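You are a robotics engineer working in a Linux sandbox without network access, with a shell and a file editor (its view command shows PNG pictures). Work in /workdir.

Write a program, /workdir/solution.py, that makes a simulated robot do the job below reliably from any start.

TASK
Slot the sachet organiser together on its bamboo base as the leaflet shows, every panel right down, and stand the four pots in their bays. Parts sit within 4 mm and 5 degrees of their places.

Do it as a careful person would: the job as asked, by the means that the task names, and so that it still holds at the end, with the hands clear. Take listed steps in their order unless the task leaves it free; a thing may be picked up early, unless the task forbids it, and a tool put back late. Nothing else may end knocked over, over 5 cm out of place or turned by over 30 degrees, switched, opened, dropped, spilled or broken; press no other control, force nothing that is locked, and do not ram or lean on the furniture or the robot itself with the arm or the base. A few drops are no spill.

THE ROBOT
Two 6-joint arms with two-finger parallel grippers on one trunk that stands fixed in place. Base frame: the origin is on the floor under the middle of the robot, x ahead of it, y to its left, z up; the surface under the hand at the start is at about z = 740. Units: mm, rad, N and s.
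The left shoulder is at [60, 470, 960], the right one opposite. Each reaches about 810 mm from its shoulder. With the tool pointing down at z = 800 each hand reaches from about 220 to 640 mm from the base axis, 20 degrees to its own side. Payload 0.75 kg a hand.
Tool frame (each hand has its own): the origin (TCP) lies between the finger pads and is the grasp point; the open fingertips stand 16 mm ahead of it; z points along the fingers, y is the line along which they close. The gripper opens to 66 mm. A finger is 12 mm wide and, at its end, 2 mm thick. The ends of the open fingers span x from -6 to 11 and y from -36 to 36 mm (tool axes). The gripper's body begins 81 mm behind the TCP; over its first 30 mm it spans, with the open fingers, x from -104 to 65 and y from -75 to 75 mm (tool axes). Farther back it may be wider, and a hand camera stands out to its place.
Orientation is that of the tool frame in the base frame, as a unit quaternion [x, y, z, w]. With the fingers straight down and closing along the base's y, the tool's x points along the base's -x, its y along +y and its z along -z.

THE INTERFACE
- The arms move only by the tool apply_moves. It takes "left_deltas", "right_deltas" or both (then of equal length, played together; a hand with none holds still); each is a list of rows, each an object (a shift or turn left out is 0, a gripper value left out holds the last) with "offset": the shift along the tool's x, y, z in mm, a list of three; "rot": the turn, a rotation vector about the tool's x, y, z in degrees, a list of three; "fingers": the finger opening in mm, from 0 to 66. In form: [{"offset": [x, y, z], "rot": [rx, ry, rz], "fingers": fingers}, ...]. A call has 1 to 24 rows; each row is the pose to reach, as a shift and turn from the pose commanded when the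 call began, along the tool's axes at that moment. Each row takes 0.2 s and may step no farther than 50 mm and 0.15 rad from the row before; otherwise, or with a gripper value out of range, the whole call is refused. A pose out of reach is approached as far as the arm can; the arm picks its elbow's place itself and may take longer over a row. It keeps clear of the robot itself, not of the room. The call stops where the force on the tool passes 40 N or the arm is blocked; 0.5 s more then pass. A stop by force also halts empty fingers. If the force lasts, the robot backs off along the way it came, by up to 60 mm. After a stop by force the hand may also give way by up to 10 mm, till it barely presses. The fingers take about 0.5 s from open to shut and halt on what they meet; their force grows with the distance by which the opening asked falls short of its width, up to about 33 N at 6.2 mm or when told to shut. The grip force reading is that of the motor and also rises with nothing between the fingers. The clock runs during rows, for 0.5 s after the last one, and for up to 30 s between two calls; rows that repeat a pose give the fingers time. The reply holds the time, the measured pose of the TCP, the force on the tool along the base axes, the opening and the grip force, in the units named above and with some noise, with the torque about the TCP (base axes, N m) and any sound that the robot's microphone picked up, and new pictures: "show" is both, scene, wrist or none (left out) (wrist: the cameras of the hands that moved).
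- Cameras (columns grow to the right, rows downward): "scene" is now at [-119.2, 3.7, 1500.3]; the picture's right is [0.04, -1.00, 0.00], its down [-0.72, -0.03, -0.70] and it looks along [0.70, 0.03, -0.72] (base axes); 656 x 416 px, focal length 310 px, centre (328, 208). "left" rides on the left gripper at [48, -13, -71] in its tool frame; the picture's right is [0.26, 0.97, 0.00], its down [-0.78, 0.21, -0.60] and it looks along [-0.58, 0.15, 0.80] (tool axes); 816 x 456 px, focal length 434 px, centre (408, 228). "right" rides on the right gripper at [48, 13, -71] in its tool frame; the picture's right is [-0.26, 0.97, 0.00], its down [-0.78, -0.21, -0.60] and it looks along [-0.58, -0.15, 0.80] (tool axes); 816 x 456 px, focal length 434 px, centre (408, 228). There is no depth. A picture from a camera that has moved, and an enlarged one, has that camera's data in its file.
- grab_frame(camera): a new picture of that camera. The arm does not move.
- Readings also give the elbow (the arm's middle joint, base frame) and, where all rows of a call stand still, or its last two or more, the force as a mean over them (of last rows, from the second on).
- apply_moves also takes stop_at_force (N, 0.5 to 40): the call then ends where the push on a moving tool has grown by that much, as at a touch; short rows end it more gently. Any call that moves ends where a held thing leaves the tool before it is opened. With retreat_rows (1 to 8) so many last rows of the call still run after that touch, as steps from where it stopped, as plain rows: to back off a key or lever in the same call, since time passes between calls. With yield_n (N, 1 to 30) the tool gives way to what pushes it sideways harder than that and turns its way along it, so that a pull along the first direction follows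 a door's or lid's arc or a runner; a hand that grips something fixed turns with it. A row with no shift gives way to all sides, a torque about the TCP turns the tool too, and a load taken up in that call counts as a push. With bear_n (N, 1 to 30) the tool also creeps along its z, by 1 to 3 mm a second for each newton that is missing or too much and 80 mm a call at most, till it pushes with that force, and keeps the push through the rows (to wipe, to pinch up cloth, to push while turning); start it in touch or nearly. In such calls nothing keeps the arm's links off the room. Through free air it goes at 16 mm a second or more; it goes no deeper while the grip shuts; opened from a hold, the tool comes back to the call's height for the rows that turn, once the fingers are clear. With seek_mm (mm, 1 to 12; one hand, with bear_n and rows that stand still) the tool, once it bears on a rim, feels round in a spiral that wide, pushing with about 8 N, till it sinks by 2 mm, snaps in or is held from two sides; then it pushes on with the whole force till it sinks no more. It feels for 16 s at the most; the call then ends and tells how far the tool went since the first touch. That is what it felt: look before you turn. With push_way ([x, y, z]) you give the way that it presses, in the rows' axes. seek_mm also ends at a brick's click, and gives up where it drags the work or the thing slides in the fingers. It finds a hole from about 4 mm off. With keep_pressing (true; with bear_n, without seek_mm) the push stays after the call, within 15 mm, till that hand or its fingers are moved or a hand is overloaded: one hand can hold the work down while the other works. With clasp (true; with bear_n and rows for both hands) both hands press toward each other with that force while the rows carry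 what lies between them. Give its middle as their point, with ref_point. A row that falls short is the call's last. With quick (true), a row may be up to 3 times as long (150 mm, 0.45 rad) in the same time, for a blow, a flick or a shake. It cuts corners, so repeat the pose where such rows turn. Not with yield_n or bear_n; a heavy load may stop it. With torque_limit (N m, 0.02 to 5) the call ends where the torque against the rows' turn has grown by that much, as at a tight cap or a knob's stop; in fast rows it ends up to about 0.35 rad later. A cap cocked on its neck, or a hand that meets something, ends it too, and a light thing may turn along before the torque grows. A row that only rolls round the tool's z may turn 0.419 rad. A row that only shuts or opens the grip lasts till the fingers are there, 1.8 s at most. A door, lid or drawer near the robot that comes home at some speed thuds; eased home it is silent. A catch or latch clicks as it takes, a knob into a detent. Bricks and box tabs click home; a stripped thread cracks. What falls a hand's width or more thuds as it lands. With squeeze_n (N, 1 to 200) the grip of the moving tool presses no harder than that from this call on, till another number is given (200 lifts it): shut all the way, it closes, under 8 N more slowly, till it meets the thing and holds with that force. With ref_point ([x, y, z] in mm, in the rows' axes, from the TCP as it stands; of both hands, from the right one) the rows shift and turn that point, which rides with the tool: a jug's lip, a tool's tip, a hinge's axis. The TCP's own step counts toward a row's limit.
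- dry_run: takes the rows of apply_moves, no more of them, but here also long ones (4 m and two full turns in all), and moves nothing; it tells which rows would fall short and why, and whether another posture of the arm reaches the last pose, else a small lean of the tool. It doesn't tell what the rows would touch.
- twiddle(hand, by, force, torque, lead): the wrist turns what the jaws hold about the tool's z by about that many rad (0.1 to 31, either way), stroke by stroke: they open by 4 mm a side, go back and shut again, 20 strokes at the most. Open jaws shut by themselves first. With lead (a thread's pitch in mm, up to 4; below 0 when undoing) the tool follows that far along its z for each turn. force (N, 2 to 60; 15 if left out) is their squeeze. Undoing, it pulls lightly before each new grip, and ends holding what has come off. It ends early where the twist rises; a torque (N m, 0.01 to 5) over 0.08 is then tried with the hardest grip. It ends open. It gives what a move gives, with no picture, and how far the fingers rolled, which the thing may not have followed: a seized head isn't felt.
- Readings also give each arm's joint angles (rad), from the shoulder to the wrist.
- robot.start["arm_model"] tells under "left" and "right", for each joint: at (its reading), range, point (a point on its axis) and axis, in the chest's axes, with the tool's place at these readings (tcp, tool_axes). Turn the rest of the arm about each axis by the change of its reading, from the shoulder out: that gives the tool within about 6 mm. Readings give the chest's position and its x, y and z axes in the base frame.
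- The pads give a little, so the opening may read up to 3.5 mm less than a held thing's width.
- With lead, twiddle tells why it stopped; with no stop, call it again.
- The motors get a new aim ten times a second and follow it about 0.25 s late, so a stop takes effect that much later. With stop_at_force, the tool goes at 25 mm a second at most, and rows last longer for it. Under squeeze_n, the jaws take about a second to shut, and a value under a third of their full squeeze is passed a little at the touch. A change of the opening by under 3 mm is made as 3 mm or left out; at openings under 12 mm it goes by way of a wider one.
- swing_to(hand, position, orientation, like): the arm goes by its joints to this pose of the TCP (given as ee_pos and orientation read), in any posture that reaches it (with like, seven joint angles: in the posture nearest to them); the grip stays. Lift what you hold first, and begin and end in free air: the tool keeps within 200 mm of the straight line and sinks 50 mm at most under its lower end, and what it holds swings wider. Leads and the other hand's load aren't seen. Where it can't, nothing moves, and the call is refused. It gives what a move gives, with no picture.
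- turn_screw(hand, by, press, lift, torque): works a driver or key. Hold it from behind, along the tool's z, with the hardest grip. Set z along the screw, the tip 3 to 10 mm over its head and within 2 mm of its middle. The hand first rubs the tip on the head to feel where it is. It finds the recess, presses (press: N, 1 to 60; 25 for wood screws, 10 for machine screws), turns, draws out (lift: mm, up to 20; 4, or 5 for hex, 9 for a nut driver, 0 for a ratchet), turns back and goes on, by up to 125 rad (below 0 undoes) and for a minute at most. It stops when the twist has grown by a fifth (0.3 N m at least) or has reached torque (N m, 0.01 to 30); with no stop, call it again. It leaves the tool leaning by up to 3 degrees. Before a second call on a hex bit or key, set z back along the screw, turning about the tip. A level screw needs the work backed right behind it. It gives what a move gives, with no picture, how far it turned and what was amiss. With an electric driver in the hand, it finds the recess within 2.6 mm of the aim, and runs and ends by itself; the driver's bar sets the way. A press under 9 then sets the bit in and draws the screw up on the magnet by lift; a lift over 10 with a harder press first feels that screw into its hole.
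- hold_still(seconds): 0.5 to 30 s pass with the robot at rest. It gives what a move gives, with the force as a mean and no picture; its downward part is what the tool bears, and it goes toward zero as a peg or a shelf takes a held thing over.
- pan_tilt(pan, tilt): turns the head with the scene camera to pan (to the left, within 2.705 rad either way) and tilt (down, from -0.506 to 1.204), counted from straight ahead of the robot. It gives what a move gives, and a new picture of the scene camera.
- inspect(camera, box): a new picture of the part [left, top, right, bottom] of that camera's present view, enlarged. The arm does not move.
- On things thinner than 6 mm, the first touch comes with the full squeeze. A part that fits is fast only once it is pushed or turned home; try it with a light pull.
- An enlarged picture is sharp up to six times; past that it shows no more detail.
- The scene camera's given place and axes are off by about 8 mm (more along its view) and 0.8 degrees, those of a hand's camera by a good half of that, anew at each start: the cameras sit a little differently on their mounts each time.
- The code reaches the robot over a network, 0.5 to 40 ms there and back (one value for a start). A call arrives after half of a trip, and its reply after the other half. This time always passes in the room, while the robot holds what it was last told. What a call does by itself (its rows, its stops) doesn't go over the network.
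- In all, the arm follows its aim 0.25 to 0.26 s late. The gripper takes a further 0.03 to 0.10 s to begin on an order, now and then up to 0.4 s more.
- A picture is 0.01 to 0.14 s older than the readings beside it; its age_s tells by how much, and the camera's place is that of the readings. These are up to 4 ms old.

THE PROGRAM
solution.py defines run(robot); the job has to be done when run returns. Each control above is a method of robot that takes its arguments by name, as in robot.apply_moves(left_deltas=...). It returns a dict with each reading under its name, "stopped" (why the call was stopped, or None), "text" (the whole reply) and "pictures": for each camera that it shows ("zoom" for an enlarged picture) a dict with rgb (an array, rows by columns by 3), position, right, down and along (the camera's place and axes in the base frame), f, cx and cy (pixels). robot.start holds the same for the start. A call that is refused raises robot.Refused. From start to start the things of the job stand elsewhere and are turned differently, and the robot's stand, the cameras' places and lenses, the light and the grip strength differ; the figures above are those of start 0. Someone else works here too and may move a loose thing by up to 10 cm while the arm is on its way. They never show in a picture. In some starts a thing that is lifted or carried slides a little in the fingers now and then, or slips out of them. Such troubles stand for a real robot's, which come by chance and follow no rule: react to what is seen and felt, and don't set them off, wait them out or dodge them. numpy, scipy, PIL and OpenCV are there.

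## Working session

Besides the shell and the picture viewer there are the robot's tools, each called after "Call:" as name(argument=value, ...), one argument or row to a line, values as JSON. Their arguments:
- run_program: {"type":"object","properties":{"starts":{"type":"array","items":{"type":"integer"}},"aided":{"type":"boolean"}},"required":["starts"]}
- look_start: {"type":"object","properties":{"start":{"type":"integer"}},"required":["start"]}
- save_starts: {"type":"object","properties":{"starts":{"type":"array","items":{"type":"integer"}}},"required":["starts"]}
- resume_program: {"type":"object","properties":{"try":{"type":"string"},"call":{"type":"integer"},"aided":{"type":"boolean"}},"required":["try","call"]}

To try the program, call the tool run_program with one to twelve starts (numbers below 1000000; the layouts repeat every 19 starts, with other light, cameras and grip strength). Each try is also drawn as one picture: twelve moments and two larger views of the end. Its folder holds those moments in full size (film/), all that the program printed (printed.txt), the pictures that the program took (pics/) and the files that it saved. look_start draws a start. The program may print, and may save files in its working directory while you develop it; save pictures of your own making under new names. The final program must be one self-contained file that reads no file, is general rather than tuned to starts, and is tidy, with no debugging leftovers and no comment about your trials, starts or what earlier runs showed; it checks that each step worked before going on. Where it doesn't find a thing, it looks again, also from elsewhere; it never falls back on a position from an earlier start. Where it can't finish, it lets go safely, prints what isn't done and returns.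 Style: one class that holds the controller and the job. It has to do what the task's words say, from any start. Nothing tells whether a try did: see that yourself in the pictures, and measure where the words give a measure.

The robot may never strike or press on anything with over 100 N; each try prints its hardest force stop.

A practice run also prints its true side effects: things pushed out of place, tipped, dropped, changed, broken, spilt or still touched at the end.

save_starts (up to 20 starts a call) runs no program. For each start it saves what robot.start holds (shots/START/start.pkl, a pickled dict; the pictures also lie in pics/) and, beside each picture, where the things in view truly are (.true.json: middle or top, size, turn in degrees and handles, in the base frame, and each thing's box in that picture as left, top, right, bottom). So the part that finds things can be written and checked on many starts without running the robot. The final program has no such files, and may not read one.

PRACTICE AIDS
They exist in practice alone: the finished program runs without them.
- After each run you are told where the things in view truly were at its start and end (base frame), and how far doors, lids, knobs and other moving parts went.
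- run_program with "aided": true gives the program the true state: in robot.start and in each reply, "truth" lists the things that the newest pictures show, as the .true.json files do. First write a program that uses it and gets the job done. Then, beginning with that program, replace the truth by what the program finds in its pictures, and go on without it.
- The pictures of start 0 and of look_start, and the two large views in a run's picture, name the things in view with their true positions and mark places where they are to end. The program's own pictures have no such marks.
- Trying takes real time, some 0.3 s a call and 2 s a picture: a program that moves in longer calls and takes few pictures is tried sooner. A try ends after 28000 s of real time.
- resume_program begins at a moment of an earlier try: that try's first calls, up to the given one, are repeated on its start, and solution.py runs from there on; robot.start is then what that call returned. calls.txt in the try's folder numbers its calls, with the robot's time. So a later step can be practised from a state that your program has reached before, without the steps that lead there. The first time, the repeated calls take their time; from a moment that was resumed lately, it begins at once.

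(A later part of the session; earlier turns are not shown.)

```bash
cd /workdir && cat src/a_head.py src/b_geom.py src/c_shapes.py
```

```text
"""Slots the sachet organiser together on its bamboo base and stands the four pots in their bays.

The program keeps a model of the table and the parts and fits its edges to the pictures. The same
fits calibrate the arms, whose readings are some degrees off. The base is drawn to where both arms
reach it, and every part is aligned over its place by two cameras before it is lowered.
Lengths are in mm, poses are 4 x 4 matrices, and a twist is (shift, rotation vector).
"""
from contextlib import suppress
from itertools import combinations, product, takewhile
from types import SimpleNamespace

import cv2
import numpy as np
from scipy.optimize import least_squares
from scipy.spatial import ConvexHull, KDTree
from scipy.spatial.transform import Rotation


class Record(SimpleNamespace):
    """Named fields; two records are the same only if they are one object."""

    __eq__, __ne__, __hash__ = object.__eq__, object.__ne__, object.__hash__


HANDS = ("left", "right")
OTHER = {"left": "right", "right": "left"}
SIDE = {"left": 1, "right": -1}
TABLE_Z = 740.0
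TABLE_SIZE = (700.0, 1200.0, 25.0)

# The parts. A panel's x runs along it, y through it and z up from the edge that rests on the base.
PITCH = 62.0
PANEL = 4.0
BASE_SIZE = (296.0, 168.0, 18.0)
GROOVE = (4.9, 111.0)
TAB = (110.0, 14.0, 3.0)
TAB_CORNER = np.array([TAB[0] / 2 - TAB[2], 0, -TAB[1]])
SLOT = (5.3, 2.4, 4.0)
DIVIDER = Record(length=152.0, front=40.0, back=97.0)
WALL_LENGTH = 276.0
WALLS = {"tall": (92.0, PITCH), "low": (69.0, 0.0), "notched": (46.0, -PITCH)}
NOTCH = (31.0, 22.0, 11.0)
POT = Record(width=55.0, height=118.0, radius=5.0, taper=0.965, label=104.0)
POT_COLOURS = ("yellow", "green", "blue", "red")
DIVIDER_HOLDER = Record(size=(190.0, 130.0, 18.0), pitch=38.0)
WALL_HOLDER = Record(size=(125.0, 290.0, 16.0), depth=12.0, slots={"notched": -40.0, "tall": 0.0, "low": 40.0})

# Colours as (log R/G, log B/G) in neutral light.
CHROMA = {"table": (-0.12, 0.06), "grey": (0.0, -0.01), "bamboo": (0.28, -0.48), "red": (0.8, -0.08),
          "green": (-0.43, -0.35), "blue": (-0.33, 0.56), "yellow": (0.22, -0.8)}

# The gripper's fingers in the tool frame, for the finger on the +y side with its pad at y = 0.
FINGER_EDGES = (((4.5, 0, 16), (-4.5, 0, 16)), ((-4.83, -0.13, 16), (-19.1, 3.87, -24)),
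                ((4.83, 1.7, 16), (10.91, 14.94, -14)))
FINGER_HULLS = (((5, 0, 16), (-5, 0, 16), (5, 2, 16), (-5, 2, 16), (-28, 6, -50), (16, 5, -40), (16, 27, -40),
                 (-22, 27, -45)),
                ((16, 5, -37), (16, 30, -38), (24, 5, -48), (24, 35, -46), (24, 35, -58), (24, 6, -58),
                 (-26, 33, -52), (-28, 6, -50), (14, 8, -78), (14, 38, -78), (-29, 8, -78), (-26, 38, -78)))
HAND_BOXES = (((-36, 24), (-77, 77), (-112, -78)), ((-32, 30), (-36, 36), (-215, -110)),
              ((20, 64), (-28, 28), (-105, -72)), ((-106, -30), (-28, 28), (-140, -90)))
ARM_RADIUS = 32.0
HAND_CORNERS = np.vstack([*FINGER_HULLS, *(list(product(*box)) for box in HAND_BOXES)])
TRUNK = Record(front=160.0, top=920.0)

# The arms: the wrist's reach from the shoulder, and the angles by which the joints sag and lag.
FULL_REACH, PLANNED_REACH, EASY_REACH, MIN_REACH = 603.0, 595.0, 560.0, 170.0
SAG_PER_LEVER = np.array([0, 3.9, 3.8, 4.5, 2.2, 0]) * 1e-5
FRICTION = np.array([5, 1.4, 5.5, 2.2, 2.2, 4.5]) * 1e-3
FRICTION_PER_LEVER = np.array([0, 2.3, 1, 1, 1, 0]) * 1e-5
REVERSAL = 2.5e-3
ARM_ERROR_MEAN = np.r_[np.zeros(6), 3.7, 0, -1, np.zeros(9)]
ARM_ERROR_SPREAD = np.r_[np.full(6, 0.03), 0.7, 0.7, 1.5, np.full(3, 0.005), 12, 10, 3, 0.005, 0.005, 0.012]
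OPEN = 66.0
FINGERTIP = 16.0
HOVER = 16.0
MISHAPS = 14
UP = np.array([0.0, 0.0, 1.0])

# What the fingers close on: a panel's faces, a pot, or the land between two grooves or slots.
FACE_GRIP = Record(width=PANEL, opening=20.0)
POT_GRIP = Record(width=POT.width, opening=OPEN)
LAND_GRIP = Record(width=PITCH - GROOVE[0], opening=PITCH - 2)


class Trouble(Exception):
    """A step did not work."""



def pose(x=0.0, y=0.0, z=0.0, yaw=0.0, pitch=0.0, roll=0.0):
    """A pose from a place and turns about z, then y, then x, in degrees."""
    T = np.eye(4)
    T[:3, :3] = Rotation.from_euler("ZYX", [yaw, pitch, roll], degrees=True).as_matrix()
    T[:3, 3] = x, y, z
    return T


def downward(x=0.0, y=0.0, z=0.0, yaw=0.0, tilt=0.0):
    """A tool pose with the fingers down, tilted toward the heading yaw, and the camera behind them."""
    return pose(x, y, z, yaw, 180 - tilt)


def from_twist(twist):
    T = np.eye(4)
    T[:3, :3] = Rotation.from_rotvec(twist[3:]).as_matrix()
    T[:3, 3] = twist[:3]
    return T


def to_twist(T):
    return np.r_[T[:3, 3], Rotation.from_matrix(T[:3, :3]).as_rotvec()]


def inverse(T):
    out = np.eye(4)
    out[:3, :3] = T[:3, :3].T
    out[:3, 3] = -T[:3, :3].T @ T[:3, 3]
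    return out


def transform(T, points):
    return np.asarray(points, float) @ T[:3, :3].T + T[:3, 3]


def shifted(T, shift):
    """The pose T moved along the world's axes."""
    out = T.copy()
    out[:3, 3] += shift
    return out


def between(A, B, share):
    """The pose that lies this share of the way from A to B."""
    return A @ from_twist(share * to_twist(inverse(A) @ B))


def heading(T):
    return bearing(T[:, 0])


def bearing(direction):
    return np.degrees(np.arctan2(direction[1], direction[0]))


def spread(x=0.0, y=0.0, z=0.0, roll=0.0, pitch=0.0, yaw=0.0):
    """Twists of one standard deviation, as columns; angles in degrees."""
    sigma = np.r_[x, y, z, np.radians([roll, pitch, yaw])]
    return np.diag(sigma)[:, sigma > 0]


def rectangle(length, width, radius=0.0, centre=(0.0, 0.0)):
    """An anticlockwise outline, with rounded corners if a radius is given."""
    points = []
    for k, (sx, sy) in enumerate(((1, 1), (-1, 1), (-1, -1), (1, -1))):
        for a in np.radians(90 * k + np.linspace(0, 90, 7 if radius else 1)):
            points.append((sx * (length / 2 - radius) + radius * np.cos(a),
                           sy * (width / 2 - radius) + radius * np.sin(a)))
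    return np.array(points) + centre

def hinge(axis, angle, point=np.zeros(3)):
    """A turn about an axis through a point."""
    K = np.array([[0, -axis[2], axis[1]], [axis[2], 0, -axis[0]], [-axis[1], axis[0], 0]])
    T = np.eye(4)
    T[:3, :3] += np.sin(angle) * K + (1 - np.cos(angle)) * K @ K
    T[:3, 3] = point - T[:3, :3] @ point
    return T


def angle_about(axis, a, b):
    """The turn about the axis that takes direction a toward direction b."""
    return np.arctan2(np.linalg.det([axis, a, b]), a @ b - (a @ axis) * (b @ axis))



class Organiser:
    """The controller and the job."""

    def __init__(self, robot):
        self.robot = robot
        self.random = np.random.default_rng(0)
        self.reading = {}
        self.head = self.new_camera("scene", None)
        self.hands = {name: self.new_hand(name) for name in HANDS}
        self.left, self.right = self.hands.values()
        self.take_reading(robot.start)
        self.things, self.missed, self.prepared, self.arranged = [], [], False, False
        self.table = self.node("table", pose(600, 0, TABLE_Z), None, self.block_shape(TABLE_SIZE, "table"))
        grooves = [rectangle(*GROOVE, 0, (k * PITCH, 0)) for k in range(-2, 3)]
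        self.base = self.board("base", BASE_SIZE, "bamboo", grooves)
        self.divider_holder = self.board("divider holder", DIVIDER_HOLDER.size, "grey")
        self.wall_holder = self.board("wall holder", WALL_HOLDER.size, "grey")
        self.dividers = [self.node("divider", pose(k * DIVIDER_HOLDER.pitch, yaw=90), self.divider_holder,
                                   self.divider_shape()) for k in range(2, -3, -1)]
        self.walls = [self.node(kind + " wall", pose(WALL_HOLDER.slots[kind], 0, -WALL_HOLDER.depth, 90),
                                self.wall_holder, self.wall_shape(kind)) for kind in WALLS]
        self.pots = [self.node(colour + " pot", pose(z=TABLE_Z), None, self.pot_shape(colour))
                     for colour in POT_COLOURS]
        self.parts = [*self.dividers, *self.walls, *self.pots]

    def board(self, name, size, colour, grooves=()):
        return self.node(name, pose(z=TABLE_Z + size[2], yaw=-90), None, self.block_shape(size, colour, grooves))

    # ------------------------------------------------------------------ shapes

    @staticmethod
    def edge(a, b, inner, outer, marking=False, step=1.0):
        """Samples of the edge from a to b between two faces with the given normals."""
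        a, b = np.array(a, float), np.array(b, float)
        length = np.linalg.norm(b - a)
        count = max(1, int((length - 1.6) / step))
        along = 0.5 + (np.arange(count) - (count - 1) / 2) * step / length
        row = np.r_[(b - a) / length, inner, outer, marking]
        return np.c_[a + along[:, None] * (b - a), np.tile(row, (count, 1))]

    def rim(self, outline, z, up, marking=False, shortest=3.0):
        """The edges round a flat face whose material lies on the left of the outline."""
        edges = []
        for a, b in zip(outline, np.roll(outline, -1, axis=0)):
            d = b - a
            if np.hypot(*d) >= shortest:
                side = np.array([d[1], -d[0], 0]) / np.hypot(*d)
                edges.append(self.edge([*a, z], [*b, z], [0, 0, up], side, marking))
        return edges

    def posts(self, outline, low, high, taper=1.0):
        """The upright edges of a prism whose foot is smaller by the factor taper."""
        d = np.roll(outline, -1, axis=0) - outline
        side = np.c_[d[:, 1], -d[:, 0], np.zeros(len(d))] / np.hypot(*d.T)[:, None]
        return [self.edge([*p * taper, low], [*p, high], side[k - 1], side[k]) for k, p in enumerate(outline)]

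    @staticmethod
    def skin(outline, raster, low, high):
        """Points 4 mm apart on all faces of a prism, each with its normal."""
        flat = np.argwhere(raster[4::8, 4::8])[:, ::-1] * 4 + 2 + outline.min(axis=0)
        faces = [np.c_[flat, np.tile([z, 0, 0, up], (len(flat), 1))] for z, up in ((low, -1), (high, 1))]
        for a, d in zip(outline, np.roll(outline, -1, axis=0) - outline):
            length = np.hypot(*d)
            faces.append(np.reshape([[*a + d * s / length, z, d[1] / length, -d[0] / length, 0]
                                     for s in np.arange(2, length, 4) for z in np.arange(low + 2, high, 4)], (-1, 6)))
        return np.vstack(faces)

    def prism(self, outline, low, high, edges, colour, frame=np.eye(4)):
        """A shape: samples of its edges and faces, and a raster of its outline to tell what it hides."""
        corner = outline.min(axis=0)
        raster = np.zeros((np.ptp(outline, axis=0)[::-1] * 2 + 2).astype(int), np.uint8)
        cv2.fillPoly(raster, [np.round((outline - corner) * 2).astype(np.int32)], 1)
        e, skin, R = np.vstack(edges), self.skin(outline, raster, low, high), frame[:3, :3]
        corners = np.vstack([np.c_[outline, np.full(len(outline), z)] for z in (low, high)])
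        return Record(points=transform(frame, e[:, :3]), tangent=e[:, 3:6] @ R.T, inner=e[:, 6:9] @ R.T,
                      outer=e[:, 9:12] @ R.T, marking=e[:, 12] > 0, colour=colour, frame=frame, raster=raster,
                      low=np.r_[corner, low], high=np.r_[outline.max(axis=0), high],
                      corners=transform(frame, corners), skin=skin[:, :3] @ R.T, normals=skin[:, 3:] @ R.T,
                      middle=R @ np.vstack([skin[:, :3], corners]).mean(axis=0))

    def panel_shape(self, outline):
        outline = np.array(outline, float)
        edges = self.rim(outline, PANEL / 2, 1) + self.rim(outline, -PANEL / 2, -1)
        return self.prism(outline, -PANEL / 2, PANEL / 2, edges, "black", pose(roll=90))

    @staticmethod
    def divider_top(x):
        return DIVIDER.front + (DIVIDER.back - DIVIDER.front) * (x / DIVIDER.length + 0.5)

    def divider_shape(self):
        end, tab, depth, cut = DIVIDER.length / 2, TAB[0] / 2, TAB[1], TAB[2]
        half, flare, mouth = SLOT[0] / 2, SLOT[1], SLOT[2]
        top = self.divider_top
        outline = [(-end, 0), (-tab, 0), (-tab, cut - depth), (cut - tab, -depth), (tab - cut, -depth),
                   (tab, cut - depth), (tab, 0), (end, 0), (end, top(end))]
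        for height, x in WALLS.values():
            floor = height / 2 - 0.5
            outline += [(x + half + flare, top(x + half + flare)), (x + half, top(x + half) - mouth),
                        (x + half, floor), (x - half, floor),
                        (x - half, top(x - half) - mouth), (x - half - flare, top(x - half - flare))]
        return self.panel_shape(outline + [(-end, top(-end))])

    def wall_shape(self, kind):
        end, height = WALL_LENGTH / 2, WALLS[kind][0]
        half, flare, mouth = SLOT[0] / 2, SLOT[1], SLOT[2]
        outline = [(-end, 0)]
        for x in np.arange(-2, 3) * PITCH:
            outline += [(x - half - flare, 0), (x - half, mouth), (x - half, height / 2 + 0.5),
                        (x + half, height / 2 + 0.5), (x + half, mouth), (x + half + flare, 0)]
        outline += [(end, 0), (end, height)]
        if kind == "notched":
            width, depth, radius = NOTCH
            for x in np.arange(1.5, -2, -1) * PITCH:
                round_end = rectangle(width, 2 * depth, radius, (x, height))[:13:-1]
                outline += [(x + width / 2, height), *round_end, (x - width / 2, height)]
        return self.panel_shape(outline + [(-end, height)])

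    def block_shape(self, size, colour, grooves=()):
        """A board whose origin is the middle of its top."""
        outline = rectangle(*size[:2])
        edges = self.rim(outline, 0, 1, marking=colour != "grey")
        if colour != "table":
            edges += self.posts(outline, -size[2], 0) + self.rim(outline, -size[2], -1)
        for groove in grooves:
            edges += self.rim(groove[::-1], 0, 1, marking=True)
        return self.prism(outline, -size[2], 0, edges, colour)

    def pot_shape(self, colour):
        outline = rectangle(POT.width, POT.width, POT.radius)
        edges = self.rim(outline, POT.height, 1) + self.rim(outline * POT.taper, 0, -1)
        edges += self.posts(outline, 4, POT.height - 2, POT.taper)
        return self.prism(outline, 0, POT.height, edges, colour)

    def finger_shape(self, side):
        """The outline of a fingertip as the hand's own camera sees it."""
        tip, inner, outer = np.array(FINGER_EDGES) * [1, side, 1]
        pad = [0, -side, 0]
        edges = [self.edge(*tip, pad, [0, 0, 1], True), self.edge(*inner, pad, [-1, 0, 0], True),
                 self.edge(*outer, [1, 0, 0], [0, side, 0], True)]
        return self.prism(rectangle(1, 1), 0, 0, edges, "black")

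    # ------------------------------------------------------------------ the scene graph

    @staticmethod
    def node(name, T=np.eye(4), parent=None, shape=None):
        return Record(name=name, T=T.copy(), parent=parent, shape=shape, done=False)

    def place_of(self, node):
        return node.T if node.parent is None else self.place_of(node.parent) @ node.T

    def attach(self, node, parent):
        """Makes a node ride on another one from where it now is."""
        T = self.place_of(node)
        node.parent, node.T = parent, T if parent is None else inverse(self.place_of(parent)) @ T

    def family(self, root):
        """The root and the parts that ride on it."""
        return [root] + [part for part in self.parts if part.parent is root]

    def outline_of(self, things):
        """Points along the things' edges, in the world."""
        return np.vstack([np.empty((0, 3))] + [transform(self.place_of(thing), thing.shape.points[::3])
                                               for thing in things])

    def surface_of(self, things):
        """Points on the things' edges and faces, in the world."""
        return np.vstack([self.outline_of(things)] + [transform(self.place_of(thing), thing.shape.skin)
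                                                      for thing in things])

    def surface_round(self, part):
        """Points on all things but this one and those that ride on it."""
        return self.surface_of([thing for thing in self.things if not self.rides_on(thing, part)])

    @staticmethod
    def rides_on(node, ancestor):
        while node is not None and node is not ancestor:
            node = node.parent
        return node is not None
```

```bash
cd /workdir && cat src/d_fit.py src/e_arm.py
```

```text
    # ------------------------------------------------------------------ fitting the model to pictures

    def as_view(self, picture, camera):
        rgb = cv2.GaussianBlur(np.asarray(picture["rgb"], np.float32), (0, 0), 0.7)
        view = Record(rgb=rgb, camera=camera, f=picture["f"], centre=np.array([picture["cx"], picture["cy"]]),
                      size=np.array(rgb.shape[1::-1]), extra=[])
        view.robot_depth = self.robot_depth(view)
        return view

    @staticmethod
    def camera_pose(picture):
        T = np.eye(4)
        T[:3, :3] = Rotation.from_matrix(np.array([picture[k] for k in ("right", "down", "along")]).T).as_matrix()
        T[:3, 3] = picture["position"]
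        return T

    def project(self, view, points):
        """Pixels and depths of points in the world."""
        p = transform(inverse(self.place_of(view.camera)), points)
        depth = np.maximum(p[..., 2], 1.0)
        return view.centre + view.f * p[..., :2] / depth[..., None], depth

    def hidden_by(self, thing, eye, points):
        """Which of the points the thing hides from the eye."""
        shape = thing.shape
        to_local = inverse(self.place_of(thing) @ shape.frame)
        start, ray = transform(to_local, points), (eye - points) @ to_local[:3, :3].T
        ray = ray / np.linalg.norm(ray, axis=1)[:, None] + 1e-9
        a, b = (shape.low + 0.1 - start) / ray, (shape.high - 0.1 - start) / ray
        enter, leave = np.maximum(np.minimum(a, b).max(axis=1), 1.2), np.maximum(a, b).min(axis=1)
        hidden = leave > enter
        if hidden.any():
            t = enter[hidden, None] + np.linspace(0.1, 0.9, 5) * (leave - enter)[hidden, None]
            cell = (start[hidden, None, :2] + t[..., None] * ray[hidden, None, :2] - shape.low[:2]) * 2 + 0.5
            hidden[hidden] = shape.raster[cell[..., 1].astype(int), cell[..., 0].astype(int)].sum(axis=1) > 1
        return hidden

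    def visible_edges(self, view, thing):
        """The thing's edge samples that the view shows, with their outward normals in the picture."""
        shape, T = thing.shape, self.place_of(thing)
        eye = self.place_of(view.camera)[:3, 3]
        ray = shape.points - transform(inverse(T), eye)
        ray /= np.linalg.norm(ray, axis=1)[:, None]
        inner, outer = -(ray * shape.inner).sum(axis=1), -(ray * shape.outer).sum(axis=1)
        outline = (inner > 0) != (outer > 0)
        crease = (np.minimum(inner, outer) > 0.03) & (shape.colour == "black")
        points = transform(T, shape.points)
        pixel, depth = self.project(view, points)
        keep = np.where(shape.marking, inner > 0, outline | crease) & (depth > 20)
        keep &= ((pixel > 4) & (pixel < view.size - 4)).all(axis=1)
        tangent = self.project(view, points + shape.tangent @ T[:3, :3].T)[0] - pixel
        scale = np.linalg.norm(tangent, axis=1) + 1e-9
        stride = np.maximum(1, np.round(5 / scale)).astype(int)
        index = np.flatnonzero(keep & (np.arange(len(keep)) % stride == 0) & (scale > 0.15 * view.f / depth))
        if thing.name != "finger":
            cell = pixel[index].astype(int)
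            index = index[depth[index] < view.robot_depth[cell[:, 1], cell[:, 0]]]
            for other in self.things:
                if len(index) and (other is not thing or shape.colour == "black"):
                    index = index[~self.hidden_by(other, eye, points[index])]
        tangent = tangent[index] / scale[index, None]
        normal = np.c_[tangent[:, 1], -tangent[:, 0]]
        away = np.where((inner[index] > outer[index])[:, None] | shape.marking[index, None],
                        shape.outer[index], shape.inner[index])
        facing = np.where((inner[index] > outer[index])[:, None] | shape.marking[index, None],
                          shape.inner[index], shape.outer[index])
        off_face = away - facing * (away * facing).sum(axis=1)[:, None]
        outward = self.project(view, points[index] + off_face @ T[:3, :3].T)[0] - pixel[index]
        normal *= np.sign((normal * outward).sum(axis=1))[:, None]
        return Record(thing=thing, view=view, points=points[index], pixel=pixel[index], depth=depth[index],
                      normal=normal, crease=~(outline | shape.marking)[index])

    @staticmethod
    def chroma(rgb):
        rgb = rgb + 8.0
        return np.log(np.stack([rgb[..., 0], rgb[..., 2]], axis=-1) / rgb[..., 1:2])

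    def likeness(self, rgb, colour):
        """A measure that falls by about 1 or more across an outline from a thing of that colour."""
        if colour == "black":
            return -2.0 * np.log(rgb.mean(axis=-1) + 12)
        if colour == "bamboo":
            return (rgb[..., 0] - rgb[..., 2]) / 25
        chroma = self.chroma(rgb)
        if colour == "grey":
            return (chroma[..., 0] - chroma[..., 1]) / 0.15
        if colour == "table":
            return (chroma[..., 1] - chroma[..., 0]) / 0.3 + 2.0 * np.log(rgb.mean(axis=-1) + 12)
        return -np.linalg.norm(chroma - 1.5 * np.array(CHROMA[colour]), axis=-1) / 0.25

    def find_edges(self, edges, reach, count=5):
        """For each sample, the likeliest edges in the picture along its normal: offsets and weights."""
        steps = np.arange(-reach - 4, reach + 5)
        line = edges.pixel[:, None] + steps[:, None] * edges.normal[:, None] - 0.5
        profile = 0
        for side in (-1.5, 0, 1.5):
            at = (line + side * edges.normal[:, None, ::-1] * [1, -1]).astype(np.float32)
            profile = profile + cv2.remap(edges.view.rgb, at, None, cv2.INTER_LINEAR,
                                          borderMode=cv2.BORDER_REPLICATE) / 3
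        slope = np.linalg.norm(profile[:, 2:] - profile[:, :-2], axis=-1)[:, 2:-2]
        before, here, after = slope[:, :-2], slope[:, 1:-1], slope[:, 2:]
        like = self.likeness(profile, edges.thing.shape.colour)
        fall = like[:, 2:-6] - like[:, 6:-2]
        if edges.thing.shape.colour == "black":
            sense = np.clip(np.abs(fall), 0, 1) * np.where(edges.crease[:, None] | (fall < 0), 0.5, 1)
        else:
            sense = np.clip(fall, 0, 1)
        weight = sense * here ** 2 / (here ** 2 + 12 ** 2) * ((here > before) & (here >= after))
        offset = steps[4:-4] + 0.5 * (before - after) / np.minimum(before - 2 * here + after, -1e-6)
        best = np.argsort(-weight * (1 - 0.3 * np.abs(steps[4:-4]) / reach), axis=1)[:, :count]
        return np.take_along_axis(offset, best, 1), np.take_along_axis(weight, best, 1)

    def edge_jacobian(self, edges, free):
        """How far each sample moves along its normal, in pixels, for each free twist."""
        view = edges.view
        R = self.place_of(view.camera)[:3, :3]
        inward = -((edges.pixel - view.centre) * edges.normal).sum(axis=1)
        gradient = np.c_[view.f * edges.normal, inward] / edges.depth[:, None] @ R.T
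        blocks = []
        for node, basis in free:
            sign = self.rides_on(edges.thing, node) - self.rides_on(view.camera, node)
            T = self.place_of(node)
            moment = np.cross(edges.points - T[:3, 3], gradient)
            blocks.append(sign * np.c_[gradient @ T[:3, :3], moment @ T[:3, :3]] @ basis)
        return np.hstack(blocks)

    @staticmethod
    def settle_edges(jacobian, offset, weight, noise, share, guesses, total, widths):
        """Moves each guess to the nearest edges through narrowing windows; returns the best one."""
        unit = np.eye(len(total))
        for width in widths:
            variance = noise ** 2 + width ** 2
            gap = offset - (guesses @ jacobian.T)[..., None]
            pull = weight * np.exp(-0.5 * gap ** 2 / variance[:, None])
            found = pull.sum(axis=2)
            target = (pull * gap).sum(axis=2) / (found + 1e-9)
            w = share * found / (found + 0.12) / variance
            information = (jacobian.T * w[:, None, :]) @ jacobian + unit
            score = (share * np.log1p(found / 0.12)).sum(axis=1) - 0.5 * ((guesses + total) ** 2).sum(axis=1)
            force = (w * target) @ jacobian - guesses - total
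            guesses = guesses + np.linalg.solve(information, force[..., None])[..., 0]
        best = np.argmax(score)
        return guesses[best], information[best], score[best]

    def fit(self, views, things, free, guesses=24):
        """Moves the free nodes, each within its spread, until the things' edges lie on the pictures' edges.

        Returns for each thing the share and number of its samples that found an edge, and for
        each free node the covariance of its twist.
        """
        ends = np.cumsum([0] + [basis.shape[1] for _, basis in free])
        total, information, result = np.zeros(ends[-1]), np.eye(ends[-1]), Record(seen={}, cov={}, score=0.0)
        for turn in range(3):
            groups = [self.visible_edges(view, thing) for view in views for thing in things + view.extra]
            groups = [g for g in groups if len(g.depth) > 3]
            if not groups:
                break
            for g in groups:
                g.jacobian = self.edge_jacobian(g, free)
                g.doubt = np.linalg.norm(g.jacobian, axis=1) * (1, 0.15, 0.04)[turn]
                g.offset, g.weight = self.find_edges(g, int(np.clip(3 * g.doubt.max(), 6, 110)))
                g.noise = np.hypot(0.55, 0.12 * g.view.f / g.depth)
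                g.share = np.full(len(g.depth), min(1, 50 / len(g.depth)))
            jacobian, doubt, *data = (np.concatenate([getattr(g, key) for g in groups])
                                      for key in ("jacobian", "doubt", "offset", "weight", "noise", "share"))
            starts = self.random.normal(size=((guesses, guesses // 3 + 1, 1)[turn], ends[-1])) * (1, 0.15, 0)[turn]
            starts[0] = 0
            widths = [doubt * k for k in (0.5, 0.35, 0.25, 0.15, 0.1, 0.05, 0.02, 0, 0, 0)]
            step, information, result.score = self.settle_edges(jacobian, *data, starts, total, widths)
            total += step
            for (node, basis), a, b in zip(free, ends, ends[1:]):
                node.T = node.T @ from_twist(basis @ step[a:b])
            for g in groups:
                gap = np.abs(g.offset - (g.jacobian @ step)[:, None])
                g.found = ((gap < 2 * g.noise[:, None]) & (g.weight > 0.15)).any(axis=1)
        result.groups = groups
        for thing in things + [thing for view in views for thing in view.extra]:
            found = np.concatenate([[]] + [g.found[~g.crease] for g in groups if g.thing is thing])
            result.seen[thing] = Record(share=found.mean() if len(found) else 0.0, count=len(found))
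        covariance = np.linalg.inv(information)
        for (node, basis), a, b in zip(free, ends, ends[1:]):
            result.cov[node] = basis @ covariance[a:b, a:b] @ basis.T
        return result


    def robot_depth(self, view):
        """For each pixel, the depth beyond which the robot's own hands and arms hide things."""
        depth = np.full(view.size[::-1], 1e9, np.float32)
        hulls = []
        for hand in self.hands.values():
            tool = self.place_of(hand.tool)
            for side, part in product((1, -1), FINGER_HULLS):
                hulls.append(transform(tool, (np.array(part) + [0, hand.gap / 2, 0]) * [1, side, 1]))
            if view.camera is not hand.camera:
                hulls += [transform(tool, list(product(*box))) for box in HAND_BOXES]
                cube = ARM_RADIUS * np.array(list(product((-1, 1), repeat=3)))
                hulls += [np.vstack([a + cube, b + cube]) for a, b in zip(hand.links, hand.links[1:])]
        for hull in hulls:
            pixel, distance = self.project(view, hull)
            if distance.max() > 1:
                mask = np.zeros(depth.shape, np.uint8)
                outline = cv2.convexHull(np.clip(pixel, -3e4, 3e4).astype(np.int32))
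                cv2.fillConvexPoly(mask, outline, 1)
                cv2.polylines(mask, [outline], True, 1, 9)
                depth[mask > 0] = np.minimum(depth[mask > 0], distance.mean())
        return depth

    # ------------------------------------------------------------------ kinematics

    def new_hand(self, name):
        start = self.robot.start
        model = start["arm_model"][name]
        moving = [k for k, (low, high) in enumerate(model["range"]) if high > low]
        chest, home = pose(*start["chest position"]), pose(*model["tcp"])
        home[:3, :3] = Rotation.from_matrix(np.array(model["tool_axes"]).T).as_matrix()
        axes = np.array(model["axis"])[moving]
        tool = self.node("tool")
        hand = Record(name=name, moving=moving, at=np.array(model["at"])[moving], home=chest @ home,
                      limits=np.array(model["range"])[moving], points=transform(chest, model["point"])[moving],
                      axes=axes / np.linalg.norm(axes, axis=1)[:, None], tool=tool,
                      camera=self.new_camera(name, tool), held=None, hold=None, setbacks=0,
                      correction=np.eye(4), command=None, push=np.zeros(6), lag=np.zeros(6))
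        read = pose(*start[name + "_ee_pos"])
        read[:3, :3] = Rotation.from_quat(start[name + "_orientation"]).as_matrix()
        hand.camera.T = inverse(read) @ hand.camera.T
        hand.wrist = transform(inverse(hand.home), hand.points[4])
        self.set_errors(hand, ARM_ERROR_MEAN)
        return hand

    @staticmethod
    def set_errors(hand, errors):
        """Takes an arm's calibration: its joints' zeros, its tool's offset and its mount's offset."""
        shoulder = pose(*hand.points[1])
        hand.zero, hand.tip = errors[:6], from_twist(errors[6:12])
        hand.mount = shoulder @ from_twist(errors[12:]) @ inverse(shoulder)
        hand.shoulder = hand.points[1] + errors[12:15]

    @staticmethod
    def forward(hand, q):
        """The nominal tool pose at joint angles q, with the joints' places and axes."""
        T, points, axes = np.eye(4), [], []
        for axis, point, angle in zip(hand.axes, hand.points, q - hand.at):
            points.append(transform(T, point))
            axes.append(T[:3, :3] @ axis)
            T = T @ hinge(axis, angle, point)
        return T @ hand.home, np.array(points), np.array(axes)

    def jacobian(self, hand, q):
        T, points, axes = self.forward(hand, q)
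        return np.vstack([np.cross(axes, T[:3, 3] - points).T, axes.T])

    def tool_at(self, hand, q):
        """Where the tool truly is when the joints read q."""
        return hand.correction @ hand.mount @ self.forward(hand, q + hand.zero)[0] @ hand.tip

    def joints_for(self, hand, T, reach=FULL_REACH):
        """The joint readings that truly put the tool at T, or None if it is out of reach."""
        T = inverse(hand.correction @ hand.mount) @ T @ inverse(hand.tip)
        a, (_, shoulder, elbow, _, home_wrist, _) = hand.axes, hand.points
        wrist = transform(T, hand.wrist) - shoulder
        upper, lower = elbow - shoulder, home_wrist - elbow
        if not MIN_REACH < np.linalg.norm(wrist) < reach:
            return None
        bend = (wrist @ wrist - upper @ upper - lower @ lower) / (2 * np.linalg.norm(upper) * np.linalg.norm(lower))
        turn = np.zeros(6)
        turn[0] = angle_about(a[0], home_wrist - shoulder, wrist)
        home_bend = angle_about(a[2], upper, lower)
        turn[2] = np.sign(home_bend) * np.arccos(bend) - home_bend
        waist, forearm = hinge(a[0], turn[0])[:3, :3], hinge(a[2], turn[2])[:3, :3]
        turn[1] = angle_about(a[1], upper + forearm @ lower, waist.T @ wrist)
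        rest = (waist @ hinge(a[1], turn[1])[:3, :3] @ forearm).T @ T[:3, :3] @ hand.home[:3, :3].T
        home_bend = angle_about(a[4], a[3], a[5])
        turn[4] = np.sign(home_bend) * np.arccos(np.clip(a[3] @ rest @ a[5], -1, 1)) - home_bend
        pitch = hinge(a[4], turn[4])[:3, :3]
        turn[3] = angle_about(a[3], pitch @ a[5], rest @ a[5])
        turn[5] = angle_about(a[5], a[4], (hinge(a[3], turn[3])[:3, :3] @ pitch).T @ rest @ a[4])
        q = (hand.at + turn - hand.zero + np.pi) % (2 * np.pi) - np.pi
        inside = ((q > hand.limits[:, 0] + 0.06) & (q < hand.limits[:, 1] - 0.06)).all()
        return q if inside and q[4] > 0.2 else None

    def take_reading(self, reply):
        reply = self.reading = {**self.reading, "stopped": None, **reply}
        for name, hand in self.hands.items():
            q = np.array(reply[name + "_joint angles"])[hand.moving]
            miss = np.array(reply[name + "_ee_pos"]) - self.forward(hand, q)[0][:3, 3]
            slope = self.jacobian(hand, q)[:3]
            hand.q = q + slope.T @ np.linalg.solve(slope @ slope.T + 100 ** 2 * np.eye(3), miss)
            hand.gap = reply[name + "_finger_gap"]
            hand.tool.T = self.tool_at(hand, hand.q)
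            hand.links = self.forward(hand, hand.q)[1][[1, 2, 4]]

    # ------------------------------------------------------------------ moving an arm

    def command_for(self, hand, q):
        """The pose to command so that the joints, which sag and lag, come to read q."""
        lever = self.jacobian(hand, q)[2]
        friction = FRICTION + FRICTION_PER_LEVER * np.abs(lever)
        return self.forward(hand, q + SAG_PER_LEVER * lever + friction * hand.lag + hand.push)[0]

    @staticmethod
    def relax(hand):
        """Lets the next move begin where the arm is, without the push that it may have had."""
        hand.aim, hand.lag, hand.push = hand.q, np.zeros(6), np.zeros(6)

    def take_command(self, hand):
        """Makes the arm's commanded pose known again, by commanding the pose that it holds."""
        self.relax(hand)
        T = self.command_for(hand, hand.q)
        self.take_reading(self.robot.swing_to(hand=hand.name, position=T[:3, 3].tolist(),
                                              orientation=Rotation.from_matrix(T[:3, :3]).as_quat().tolist()))
        hand.command, hand.aim = T, hand.q

    def drive(self, hand, path, fingers=None):
        """Leads the joints through a path, one entry a row."""
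        commands = []
        for q in path:
            hand.lag = np.clip(hand.lag + (q - hand.aim) / REVERSAL, -1, 1)
            hand.aim = q
            commands.append(self.command_for(hand, q))
        for first in range(0, len(commands), 24):
            rows = []
            for T in commands[first:first + 24]:
                twist = to_twist(inverse(hand.command) @ T)
                rows.append({"offset": twist[:3].tolist(), "rot": np.degrees(twist[3:]).tolist()})
                if fingers is not None:
                    rows[-1]["fingers"] = float(fingers)
            try:
                self.take_reading(self.robot.apply_moves(**{hand.name + "_deltas": rows}))
                stopped = self.reading["stopped"] or ("out of reach" in self.reading["text"] and "out of reach")
            except self.robot.Refused as refusal:
                stopped = refusal
            hand.command = T
            if stopped:
                self.take_command(hand)
                raise Trouble(f"the {hand.name} arm was stopped: {stopped}")

    def follow(self, hand, corners, pace, fingers=None):
        """Drives along straight joint moves between the corners, at most pace mm a row, easing in and out."""
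        path = np.vstack([np.linspace(a, b, 8, endpoint=False) for a, b in zip(corners, corners[1:])] + corners[-1:])
        poses = [self.forward(hand, q)[0] for q in path]
        steps = np.array([to_twist(inverse(A) @ B) for A, B in zip(poses, poses[1:])])
        length = np.maximum(np.linalg.norm(steps[:, :3], axis=1), 330 * np.linalg.norm(steps[:, 3:], axis=1))
        length = np.r_[0, np.cumsum(length + 1e-6)]
        count = int(length[-1] / pace) + 3
        speed = np.minimum(3, np.minimum(np.arange(count) + 1, count - np.arange(count)))
        at = np.cumsum(speed) / speed.sum() * length[-1]
        self.drive(hand, np.array([np.interp(at, length, joint) for joint in path.T]).T, fingers)

    def reachable(self, hand, T):
        q = self.joints_for(hand, T)
        if q is None:
            raise Trouble(f"the {hand.name} hand cannot reach {T[:3, 3].round()}")
        return q

    def glide(self, hand, *poses, pace=8.0, fingers=None):
        """Moves the tool along straight lines through the poses."""
        poses = [self.tool_at(hand, hand.aim), *poses]
        corners = [self.reachable(hand, between(A, B, share))
                   for A, B in zip(poses, poses[1:]) for share in (0.25, 0.5, 0.75, 1)]
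        self.follow(hand, [hand.aim] + corners, pace, fingers)

    def settle(self, hand, T, tolerance=(3, 2, 3), points=((0, 0, 0),), tries=4):
        """Brings the tool to T in free air, until points that ride on it are within the tolerance.

        The tolerance holds along the fingers' pads, across them and upward. A joint that is asked for a
        tiny step sticks and then jumps too far. So the wrist is left as it is when nearly right, and
        the arm's joints make up for it by creeping.
        """
        goal, across = self.reachable(hand, T), T[:3, 1]
        scale = np.array([np.cross(across, [0, 0, 1]), across, [0, 0, 1]]).T / tolerance
        for _ in range(tries):
            levers = np.array(points) @ hand.tool.T[:3, :3].T
            misses = transform(T, points) - hand.tool.T[:3, 3] - levers
            step = goal - hand.q
            if np.linalg.norm(misses @ scale, axis=1).max() < 1 and np.abs(step[3:]).max() < 0.014:
                break
            step[3:] *= np.abs(step[3:]) > 0.0055
            slope = self.jacobian(hand, hand.q)
            slope = slope[:3] + np.cross(slope[3:].T, levers.mean(axis=0)).T
            step[:3] = np.linalg.solve(slope[:, :3], misses.mean(axis=0) - slope[:, 3:] @ step[3:])
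            hand.aim, hand.lag = hand.q, np.zeros(6)
            self.drive(hand, [hand.q + step] * (3 if np.abs(step).max() > 2 * REVERSAL else 6))
            hand.push = np.clip(hand.push + 0.5 * (hand.aim - hand.q), -0.012, 0.012)
        self.relax(hand)

    def set_fingers(self, hand, opening):
        self.drive(hand, [hand.aim] * 4, opening)
```

```bash
cd /workdir && cat src/f_look.py src/g_path.py
```

```text
    # ------------------------------------------------------------------ looking

    def new_camera(self, name, parent):
        picture = self.robot.start["pictures"][name]
        camera = self.node(name, self.camera_pose(picture), parent)
        camera.lens = Record(camera=camera, f=picture["f"], centre=np.array([picture["cx"], picture["cy"]]),
                             size=np.array(np.shape(picture["rgb"])[1::-1]))
        return camera

    def snap(self, camera, points=None, margin=25.0):
        """A new view from a camera, enlarged round the points if some are given."""
        if points is None:
            self.take_reading(self.robot.grab_frame(camera=camera.name))
            return self.as_view(self.reading["pictures"][camera.name], camera)
        lens = camera.lens
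        pixel, depth = self.project(lens, points)
        extent = np.ptp(pixel, axis=0) + 2 * margin * lens.f / depth.min()
        size = lens.size * np.clip((extent / lens.size).max(), 1 / 6, 1)
        corner = np.clip((pixel.min(axis=0) + pixel.max(axis=0) - size) / 2, 0, lens.size - size)
        self.take_reading(self.robot.inspect(camera=camera.name, box=[int(v) for v in (*corner, *corner + size)]))
        return self.as_view(self.reading["pictures"]["zoom"], camera)

    def colour_maps(self, view):
        """For each colour, how much of each pixel's neighbourhood has it; the light is judged by the table."""
        chroma, light = self.chroma(view.rgb), view.rgb.mean(axis=2)
        spots = np.array(list(product(range(-250, 100, 15), range(-450, 450, 15), [0])))
        column, row = np.clip(self.project(view, transform(self.table.T, spots))[0], 0, view.size - 1).astype(int).T
        bright = light[row, column] > 0.7 * np.percentile(light[row, column], 75)
        row, column = row[bright], column[bright]
        bare = np.argsort(chroma[row, column] @ [1, -1])[len(row) // 20:len(row) // 2]
        chroma += CHROMA["table"] - np.median(chroma[row[bare], column[bare]], axis=0)
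        light /= np.median(light[row[bare], column[bare]])
        distances = [np.linalg.norm(chroma - np.clip(chroma @ hue / np.dot(hue, hue), 0.75, 1.8)[..., None] * hue,
                                    axis=2) for hue in CHROMA.values()]
        masks = {name: np.argmin(distances, axis=0) == k for k, name in enumerate(CHROMA)}
        masks["black"] = (masks["grey"] | masks["table"]) * np.clip((0.85 - light) / 0.2, 0, 1)
        masks["table"] &= light > 0.5
        return {name: cv2.GaussianBlur(mask.astype(np.float32), (0, 0), 1.2) for name, mask in masks.items()}

    def template(self, thing):
        """Points in a thing's frame, with the colour that the picture should show there, and their weight."""
        def ring(size):
            outline = np.c_[rectangle(*size), np.full(4, TABLE_Z - thing.T[2, 3])]
            return np.linspace(outline, np.roll(outline, 1, axis=0), 12, endpoint=False).reshape(-1, 3)

        if thing is self.table:
            rings = [ring(np.array(TABLE_SIZE[:2]) + margin) for margin in (-30, 30)]
            return [(points[points[:, 0] < 0], "table", weight) for points, weight in zip(rings, (1, -1))]
        family, back = self.family(thing), inverse(thing.T)
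        whole = transform(back, self.outline_of(family))
        middle, extent = np.r_[0, 0, whole[:, 2].mean()], np.abs(whole[:, :2]).max(axis=0)
        groups = [(ring(2.08 * extent + 20), "table", 0.7)]
        for colour in sorted({member.shape.colour for member in family}):
            points = transform(back, self.outline_of([m for m in family if m.shape.colour == colour]))
            points = points[np.linspace(0, len(points) - 1, 60).astype(int)]
            if colour != "black":
                points = middle + (points - middle) * np.r_[0.97 - 4 / extent, 0.9]
            groups.append((points, colour, 1.0))
        return groups

    def candidates(self, view, thing, count=3):
        """The places where the picture looks most like the thing, the likeliest first."""
        maps, template = self.colour_maps(view), self.template(thing)

        def rate(places, yaws):
            rows = []
            for yaw in yaws:
                score = 0
                for points, colour, weight in template:
                    world = transform(pose(z=thing.T[2, 3], yaw=yaw), points) + (places @ np.eye(2, 3))[:, None]
                    pixel = self.project(view, world)[0].astype(np.float32) - 0.5
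                    score = score + weight * cv2.remap(maps[colour], pixel, None, cv2.INTER_LINEAR).mean(axis=1)
                rows.append(np.c_[places, np.full(len(places), yaw), score])
            return np.vstack(rows)

        turn = 15 if thing is self.table else 45 if thing in self.pots else 60
        span = np.array([250, 250]) if thing is self.table else np.array(TABLE_SIZE[:2]) / 2 - 20
        places = transform(self.table.T, list(product(*(np.arange(-s, s, 14) for s in span), [0])))[:, :2]
        for other in self.things:
            if self.stands_on_table(other) and other is not thing:
                places = places[self.distance_to(other.T, other.shape, places) > 20]
        rated, found = rate(places, heading(thing.T) + np.arange(-turn, turn, 10)), []
        for _ in range(count):
            best = rated[np.argmax(rated[:, 3])]
            rated = rated[np.linalg.norm(rated[:, :2] - best[:2], axis=1) > 40]
            fine = rate(best[:2] + np.mgrid[-15:16:3, -15:16:3].reshape(2, -1).T, best[2] + np.arange(-24, 25, 3))
            found.append(fine[np.argmax(fine[:, 3])])
        return [pose(x, y, thing.T[2, 3], yaw) for x, y, yaw, _ in sorted(found, key=lambda f: -f[3])]

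    @staticmethod
    def distance_to(T, shape, points):
        """How far points lie, seen from above, from the footprint of a board or pot placed at T."""
        local = (points[:, :2] - T[:2, 3]) @ T[:2, :2]
        return np.linalg.norm(np.maximum(np.abs(local) - shape.high[:2], 0), axis=1)

    @staticmethod
    def confirmed(result, things, share=0.6):
        """Whether enough of the things' edges were found where the model has them."""
        seen = [result.seen[thing] for thing in things]
        count = sum(s.count for s in seen)
        return count >= 30 and sum(s.share * s.count for s in seen) > share * count

    def find(self, thing):
        """Searches the table for a thing that stands on it; returns the close view that confirms it, or None."""
        before, family = thing.T, self.family(thing)
        for T in self.candidates(self.snap(self.head), thing):
            thing.T = T
            view = self.snap(self.head, self.outline_of(family))
            fits = []
            for yaw in (0, 22, -22, 45) if thing in self.pots else (0,):
                thing.T = T @ pose(yaw=yaw)
                fits.append((self.fit([view], family, [(thing, spread(6, 6, yaw=6 if yaw else 3))], 50), thing.T))
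            result, thing.T = max(fits, key=lambda fit: fit[0].score)
            if self.confirmed(result, family, 0.5):
                self.things += [member for member in family if member not in self.things]
                return view
        thing.T = before
        return None

    def survey(self):
        """Finds the table and all on it, and calibrates the head's camera by them."""
        roots = [self.base, self.divider_holder, self.wall_holder, *self.pots]
        for pan, tilt in ((0.08, 0.82), (0.25, 0.75), (-0.1, 0.9)):
            self.take_reading(self.robot.pan_tilt(pan=pan, tilt=tilt))
            picture = self.reading["pictures"]["scene"]
            self.head.T, self.things = self.camera_pose(picture), []
            wide = self.as_view(picture, self.head)
            self.table.T = self.candidates(wide, self.table, 1)[0]
            self.fit([wide], [self.table], [(self.table, spread(20, 20, yaw=2)),
                                            (self.head, spread(5, 5, 12, 0.6, 0.6, 0.6))])
            views = {}
            for root in roots + roots:
                view = None if root in views else self.find(root)
                if view:
                    views[root] = view
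                    free = [(thing, spread(2, 2, yaw=1)) for thing in [self.table, *views]]
                    self.fit([wide, *views.values()], [self.table, *self.things],
                             free + [(self.head, spread(2, 2, 4, 0.2, 0.2, 0.2))], 3)
            if len(views) == len(roots):
                return
        raise Trouble("cannot find the " + ", ".join(root.name for root in roots if root not in views))

    # ------------------------------------------------------------------ calibrating an arm

    def viewpoint(self, hand, target, yaw, tilt, height):
        """A tool pose at this height from which the hand's camera sees the target just beyond the fingertips."""
        T = downward(z=height, yaw=yaw, tilt=tilt)
        camera = T @ hand.camera.T
        ray = camera[:3, :3] @ [0, -0.2, 1]
        offset = target - camera[:3, 3]
        return self.within_reach(hand, shifted(T, offset - ray * offset[2] / ray[2]))

    def within_reach(self, hand, T):
        """The pose, drawn toward the shoulder if the arm would have to stretch for it."""
        wrist = transform(T, hand.wrist) - hand.shoulder
        room = np.sqrt(max(EASY_REACH ** 2 - wrist[2] ** 2, 0)) / np.linalg.norm(wrist[:2])
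        return shifted(T, np.r_[wrist[:2] * min(room - 1, 0), 0])

    def calibrate_camera(self, hand):
        """Finds where the camera sits on the hand from the outline of the fingers."""
        views = []
        for opening in (24, OPEN):
            self.set_fingers(hand, opening)
            views.append(self.snap(hand.camera))
            views[-1].extra = [self.node("finger", pose(y=side * hand.gap / 2), hand.tool, self.finger_shape(side))
                               for side in (1, -1)]
        before = hand.camera.T
        result = self.fit(views, [], [(hand.camera, spread(3.5, 3.5, 5, 0.3, 0.3, 0.3))], 100)
        if not self.confirmed(result, list(result.seen), 0.7):
            hand.camera.T = before
        return hand.camera.T is not before

    def calibrate(self, hand, holder):
        """Finds the errors of an arm's readings from pictures of the things in several postures."""
        sightings, camera_known = [], False
        for thing, swing, tilt in ((self.base, 0, 20), (self.base, 35, 10), (self.base, -35, 25), (self.base, 10, 0),
                                   (holder, 25, 0), (holder, -25, 25), (holder, -60, 10)):
            target = thing.T[:3, 3]
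            yaw = bearing(target - hand.shoulder) + swing * SIDE[hand.name]
            self.travel(hand, self.viewpoint(hand, target, yaw, tilt, TABLE_Z + 235))
            camera_known = camera_known or self.calibrate_camera(hand)
            doubt = spread(5, 5, 3, 1.2, 1.2, 1.2) if len(sightings) > 1 else spread(12, 12, 4, 2, 2, 2.5)
            result = self.fit([self.snap(hand.camera)], [self.table, *self.things], [(hand.tool, doubt)], 150)
            if camera_known and self.confirmed(result, [self.table, *self.things], 0.65):
                noise = result.cov[hand.tool] + spread(0.5, 0.5, 0.5, 0.08, 0.08, 0.08) ** 2
                sightings.append((hand.q, inverse(hand.tool.T), np.linalg.inv(np.linalg.cholesky(noise))))
                self.explain(hand, sightings)
        if len(sightings) < 3:
            raise Trouble(f"the {hand.name} hand's camera does not show the parts")

    def explain(self, hand, sightings):
        """Sets the arm's errors to those that best explain where its tool was seen."""
        def residuals(scaled):
            self.set_errors(hand, ARM_ERROR_MEAN + ARM_ERROR_SPREAD * scaled)
            return np.concatenate([scaled] + [weight @ to_twist(back @ self.tool_at(hand, q))
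                                              for q, back, weight in sightings])

        residuals(least_squares(residuals, np.zeros(18), loss="soft_l1", f_scale=2.0, max_nfev=15).x)
        hand.tool.T = self.tool_at(hand, hand.q)

    # ------------------------------------------------------------------ keeping clear

    @staticmethod
    def hand_hulls(opening, held=None):
        """The fingers and the body of a hand, and what it holds, as convex sets of points in the tool's frame."""
        hulls = [(np.array(part) + [0, opening / 2, 0]) * [1, side, 1] for part in FINGER_HULLS for side in (1, -1)]
        hulls += [np.array(list(product(*box)), float) for box in HAND_BOXES]
        return hulls + [transform(held.T, held.shape.corners)] if held else hulls

    def hand_points(self, opening):
        """Points all over a hand, in the tool's frame."""
        pairs = np.array([pair for hull in self.hand_hulls(opening) for pair in combinations(hull, 2)])
        return np.linspace(pairs[:, 0], pairs[:, 1], 5).reshape(-1, 3)

    @staticmethod
    def clearance(hulls, poses, obstacles):
        """For each pose, the least distance from the hulls to the table and the obstacles' points, up to 40."""
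        faces = [ConvexHull(hull).equations for hull in hulls]
        rooms = []
        for T in poses:
            corners = transform(T, np.vstack(hulls))
            rooms.append(min(40, corners[:, 2].min() - TABLE_Z))
            nearby = ((obstacles > corners.min(axis=0) - 40) & (obstacles < corners.max(axis=0) + 40)).all(axis=1)
            points = transform(inverse(T), obstacles[nearby])
            for hull, face in zip(hulls, faces):
                near = points[((points > hull.min(axis=0) - 40) & (points < hull.max(axis=0) + 40)).all(axis=1)]
                if len(near):
                    rooms[-1] = min(rooms[-1], (near @ face[:, :3].T + face[:, 3]).max(axis=1).min())
        return np.array(rooms)

    def obstacles(self, hand):
        """Points on all that the hand must not touch: the things, and the other hand."""
        other = self.hands[OTHER[hand.name]]
        return np.vstack([self.outline_of([thing for thing in self.things if thing is not hand.held]),
                          transform(other.tool.T, self.hand_points(other.gap)), np.linspace(*other.links[1:], 12)])

    def lift(self, hand, least=0):
        """Raises a hand straight up by at least so much, and till it is clear of the things or at its reach."""
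        self.relax(hand)
        poses = [shifted(hand.tool.T, [0, 0, rise]) for rise in range(0, 150, 5)]
        poses = list(takewhile(lambda T: self.joints_for(hand, T) is not None, poses))
        rooms = self.clearance(self.hand_hulls(hand.gap, hand.held), poses, self.obstacles(hand))
        clear = [T for T, room in zip(poses, rooms) if room > 12 and T[2, 3] > hand.tool.T[2, 3] + least - 1]
        if poses:
            self.glide(hand, clear[0] if clear else poses[-1], pace=6)

    def travel(self, hand, T, fingers=None):
        """Takes the tool and what it holds to T, as high over the things on the way as is needed."""
        hand.correction = np.eye(4)
        start, goal = self.tool_at(hand, hand.aim), self.reachable(hand, T)
        if np.abs(goal - hand.aim).max() < 0.03 and not hand.held:
            return
        hulls, obstacles = self.hand_hulls(max(hand.gap, fingers or 0), hand.held), self.obstacles(hand)
        at_ends, routes = self.clearance(hulls, [start, T], obstacles), []
        for rise in (None, 0, 30, 60, 90, 130, 170):
            corners = [hand.aim, goal]
            if rise is not None:
                level = min(start[2, 3], T[2, 3]) + rise + 30
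                above = [shifted(end, [0, 0, max(level - end[2, 3], 0)]) for end in (start, T)]
                vias = [self.joints_for(hand, self.within_reach(hand, end)) for end in above]
                corners[1:1] = [q for q in vias if q is not None]
            poses = [self.tool_at(hand, q) for a, b in zip(corners, corners[1:])
                     for q in np.linspace(a, b, 3 + int(np.abs(b - a).max() / 0.04))]
            way = np.linalg.norm(np.array(poses)[:, None, :2, 3] - [start[:2, 3], T[:2, 3]], axis=2)
            wanted = np.minimum((at_ends + 0.3 * way).min(axis=1), 28) - 3
            rooms = self.clearance(hulls, poses, obstacles)
            routes.append(Record(spare=(rooms - wanted).min(), room=rooms.min(), corners=corners))
            if routes[-1].spare >= 0:
                break
        route = max(routes, key=lambda route: route.spare)
        if route.room < min(*at_ends - 3, 6):
            raise Trouble(f"the {hand.name} hand finds no free way")
        self.follow(hand, route.corners, 24 if hand.held else 36, fingers)

    def park(self, hand):
        """Takes a hand out of the other's way and out of the head's view."""
        self.travel(hand, downward(290, SIDE[hand.name] * 560, TABLE_Z + 380))
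```

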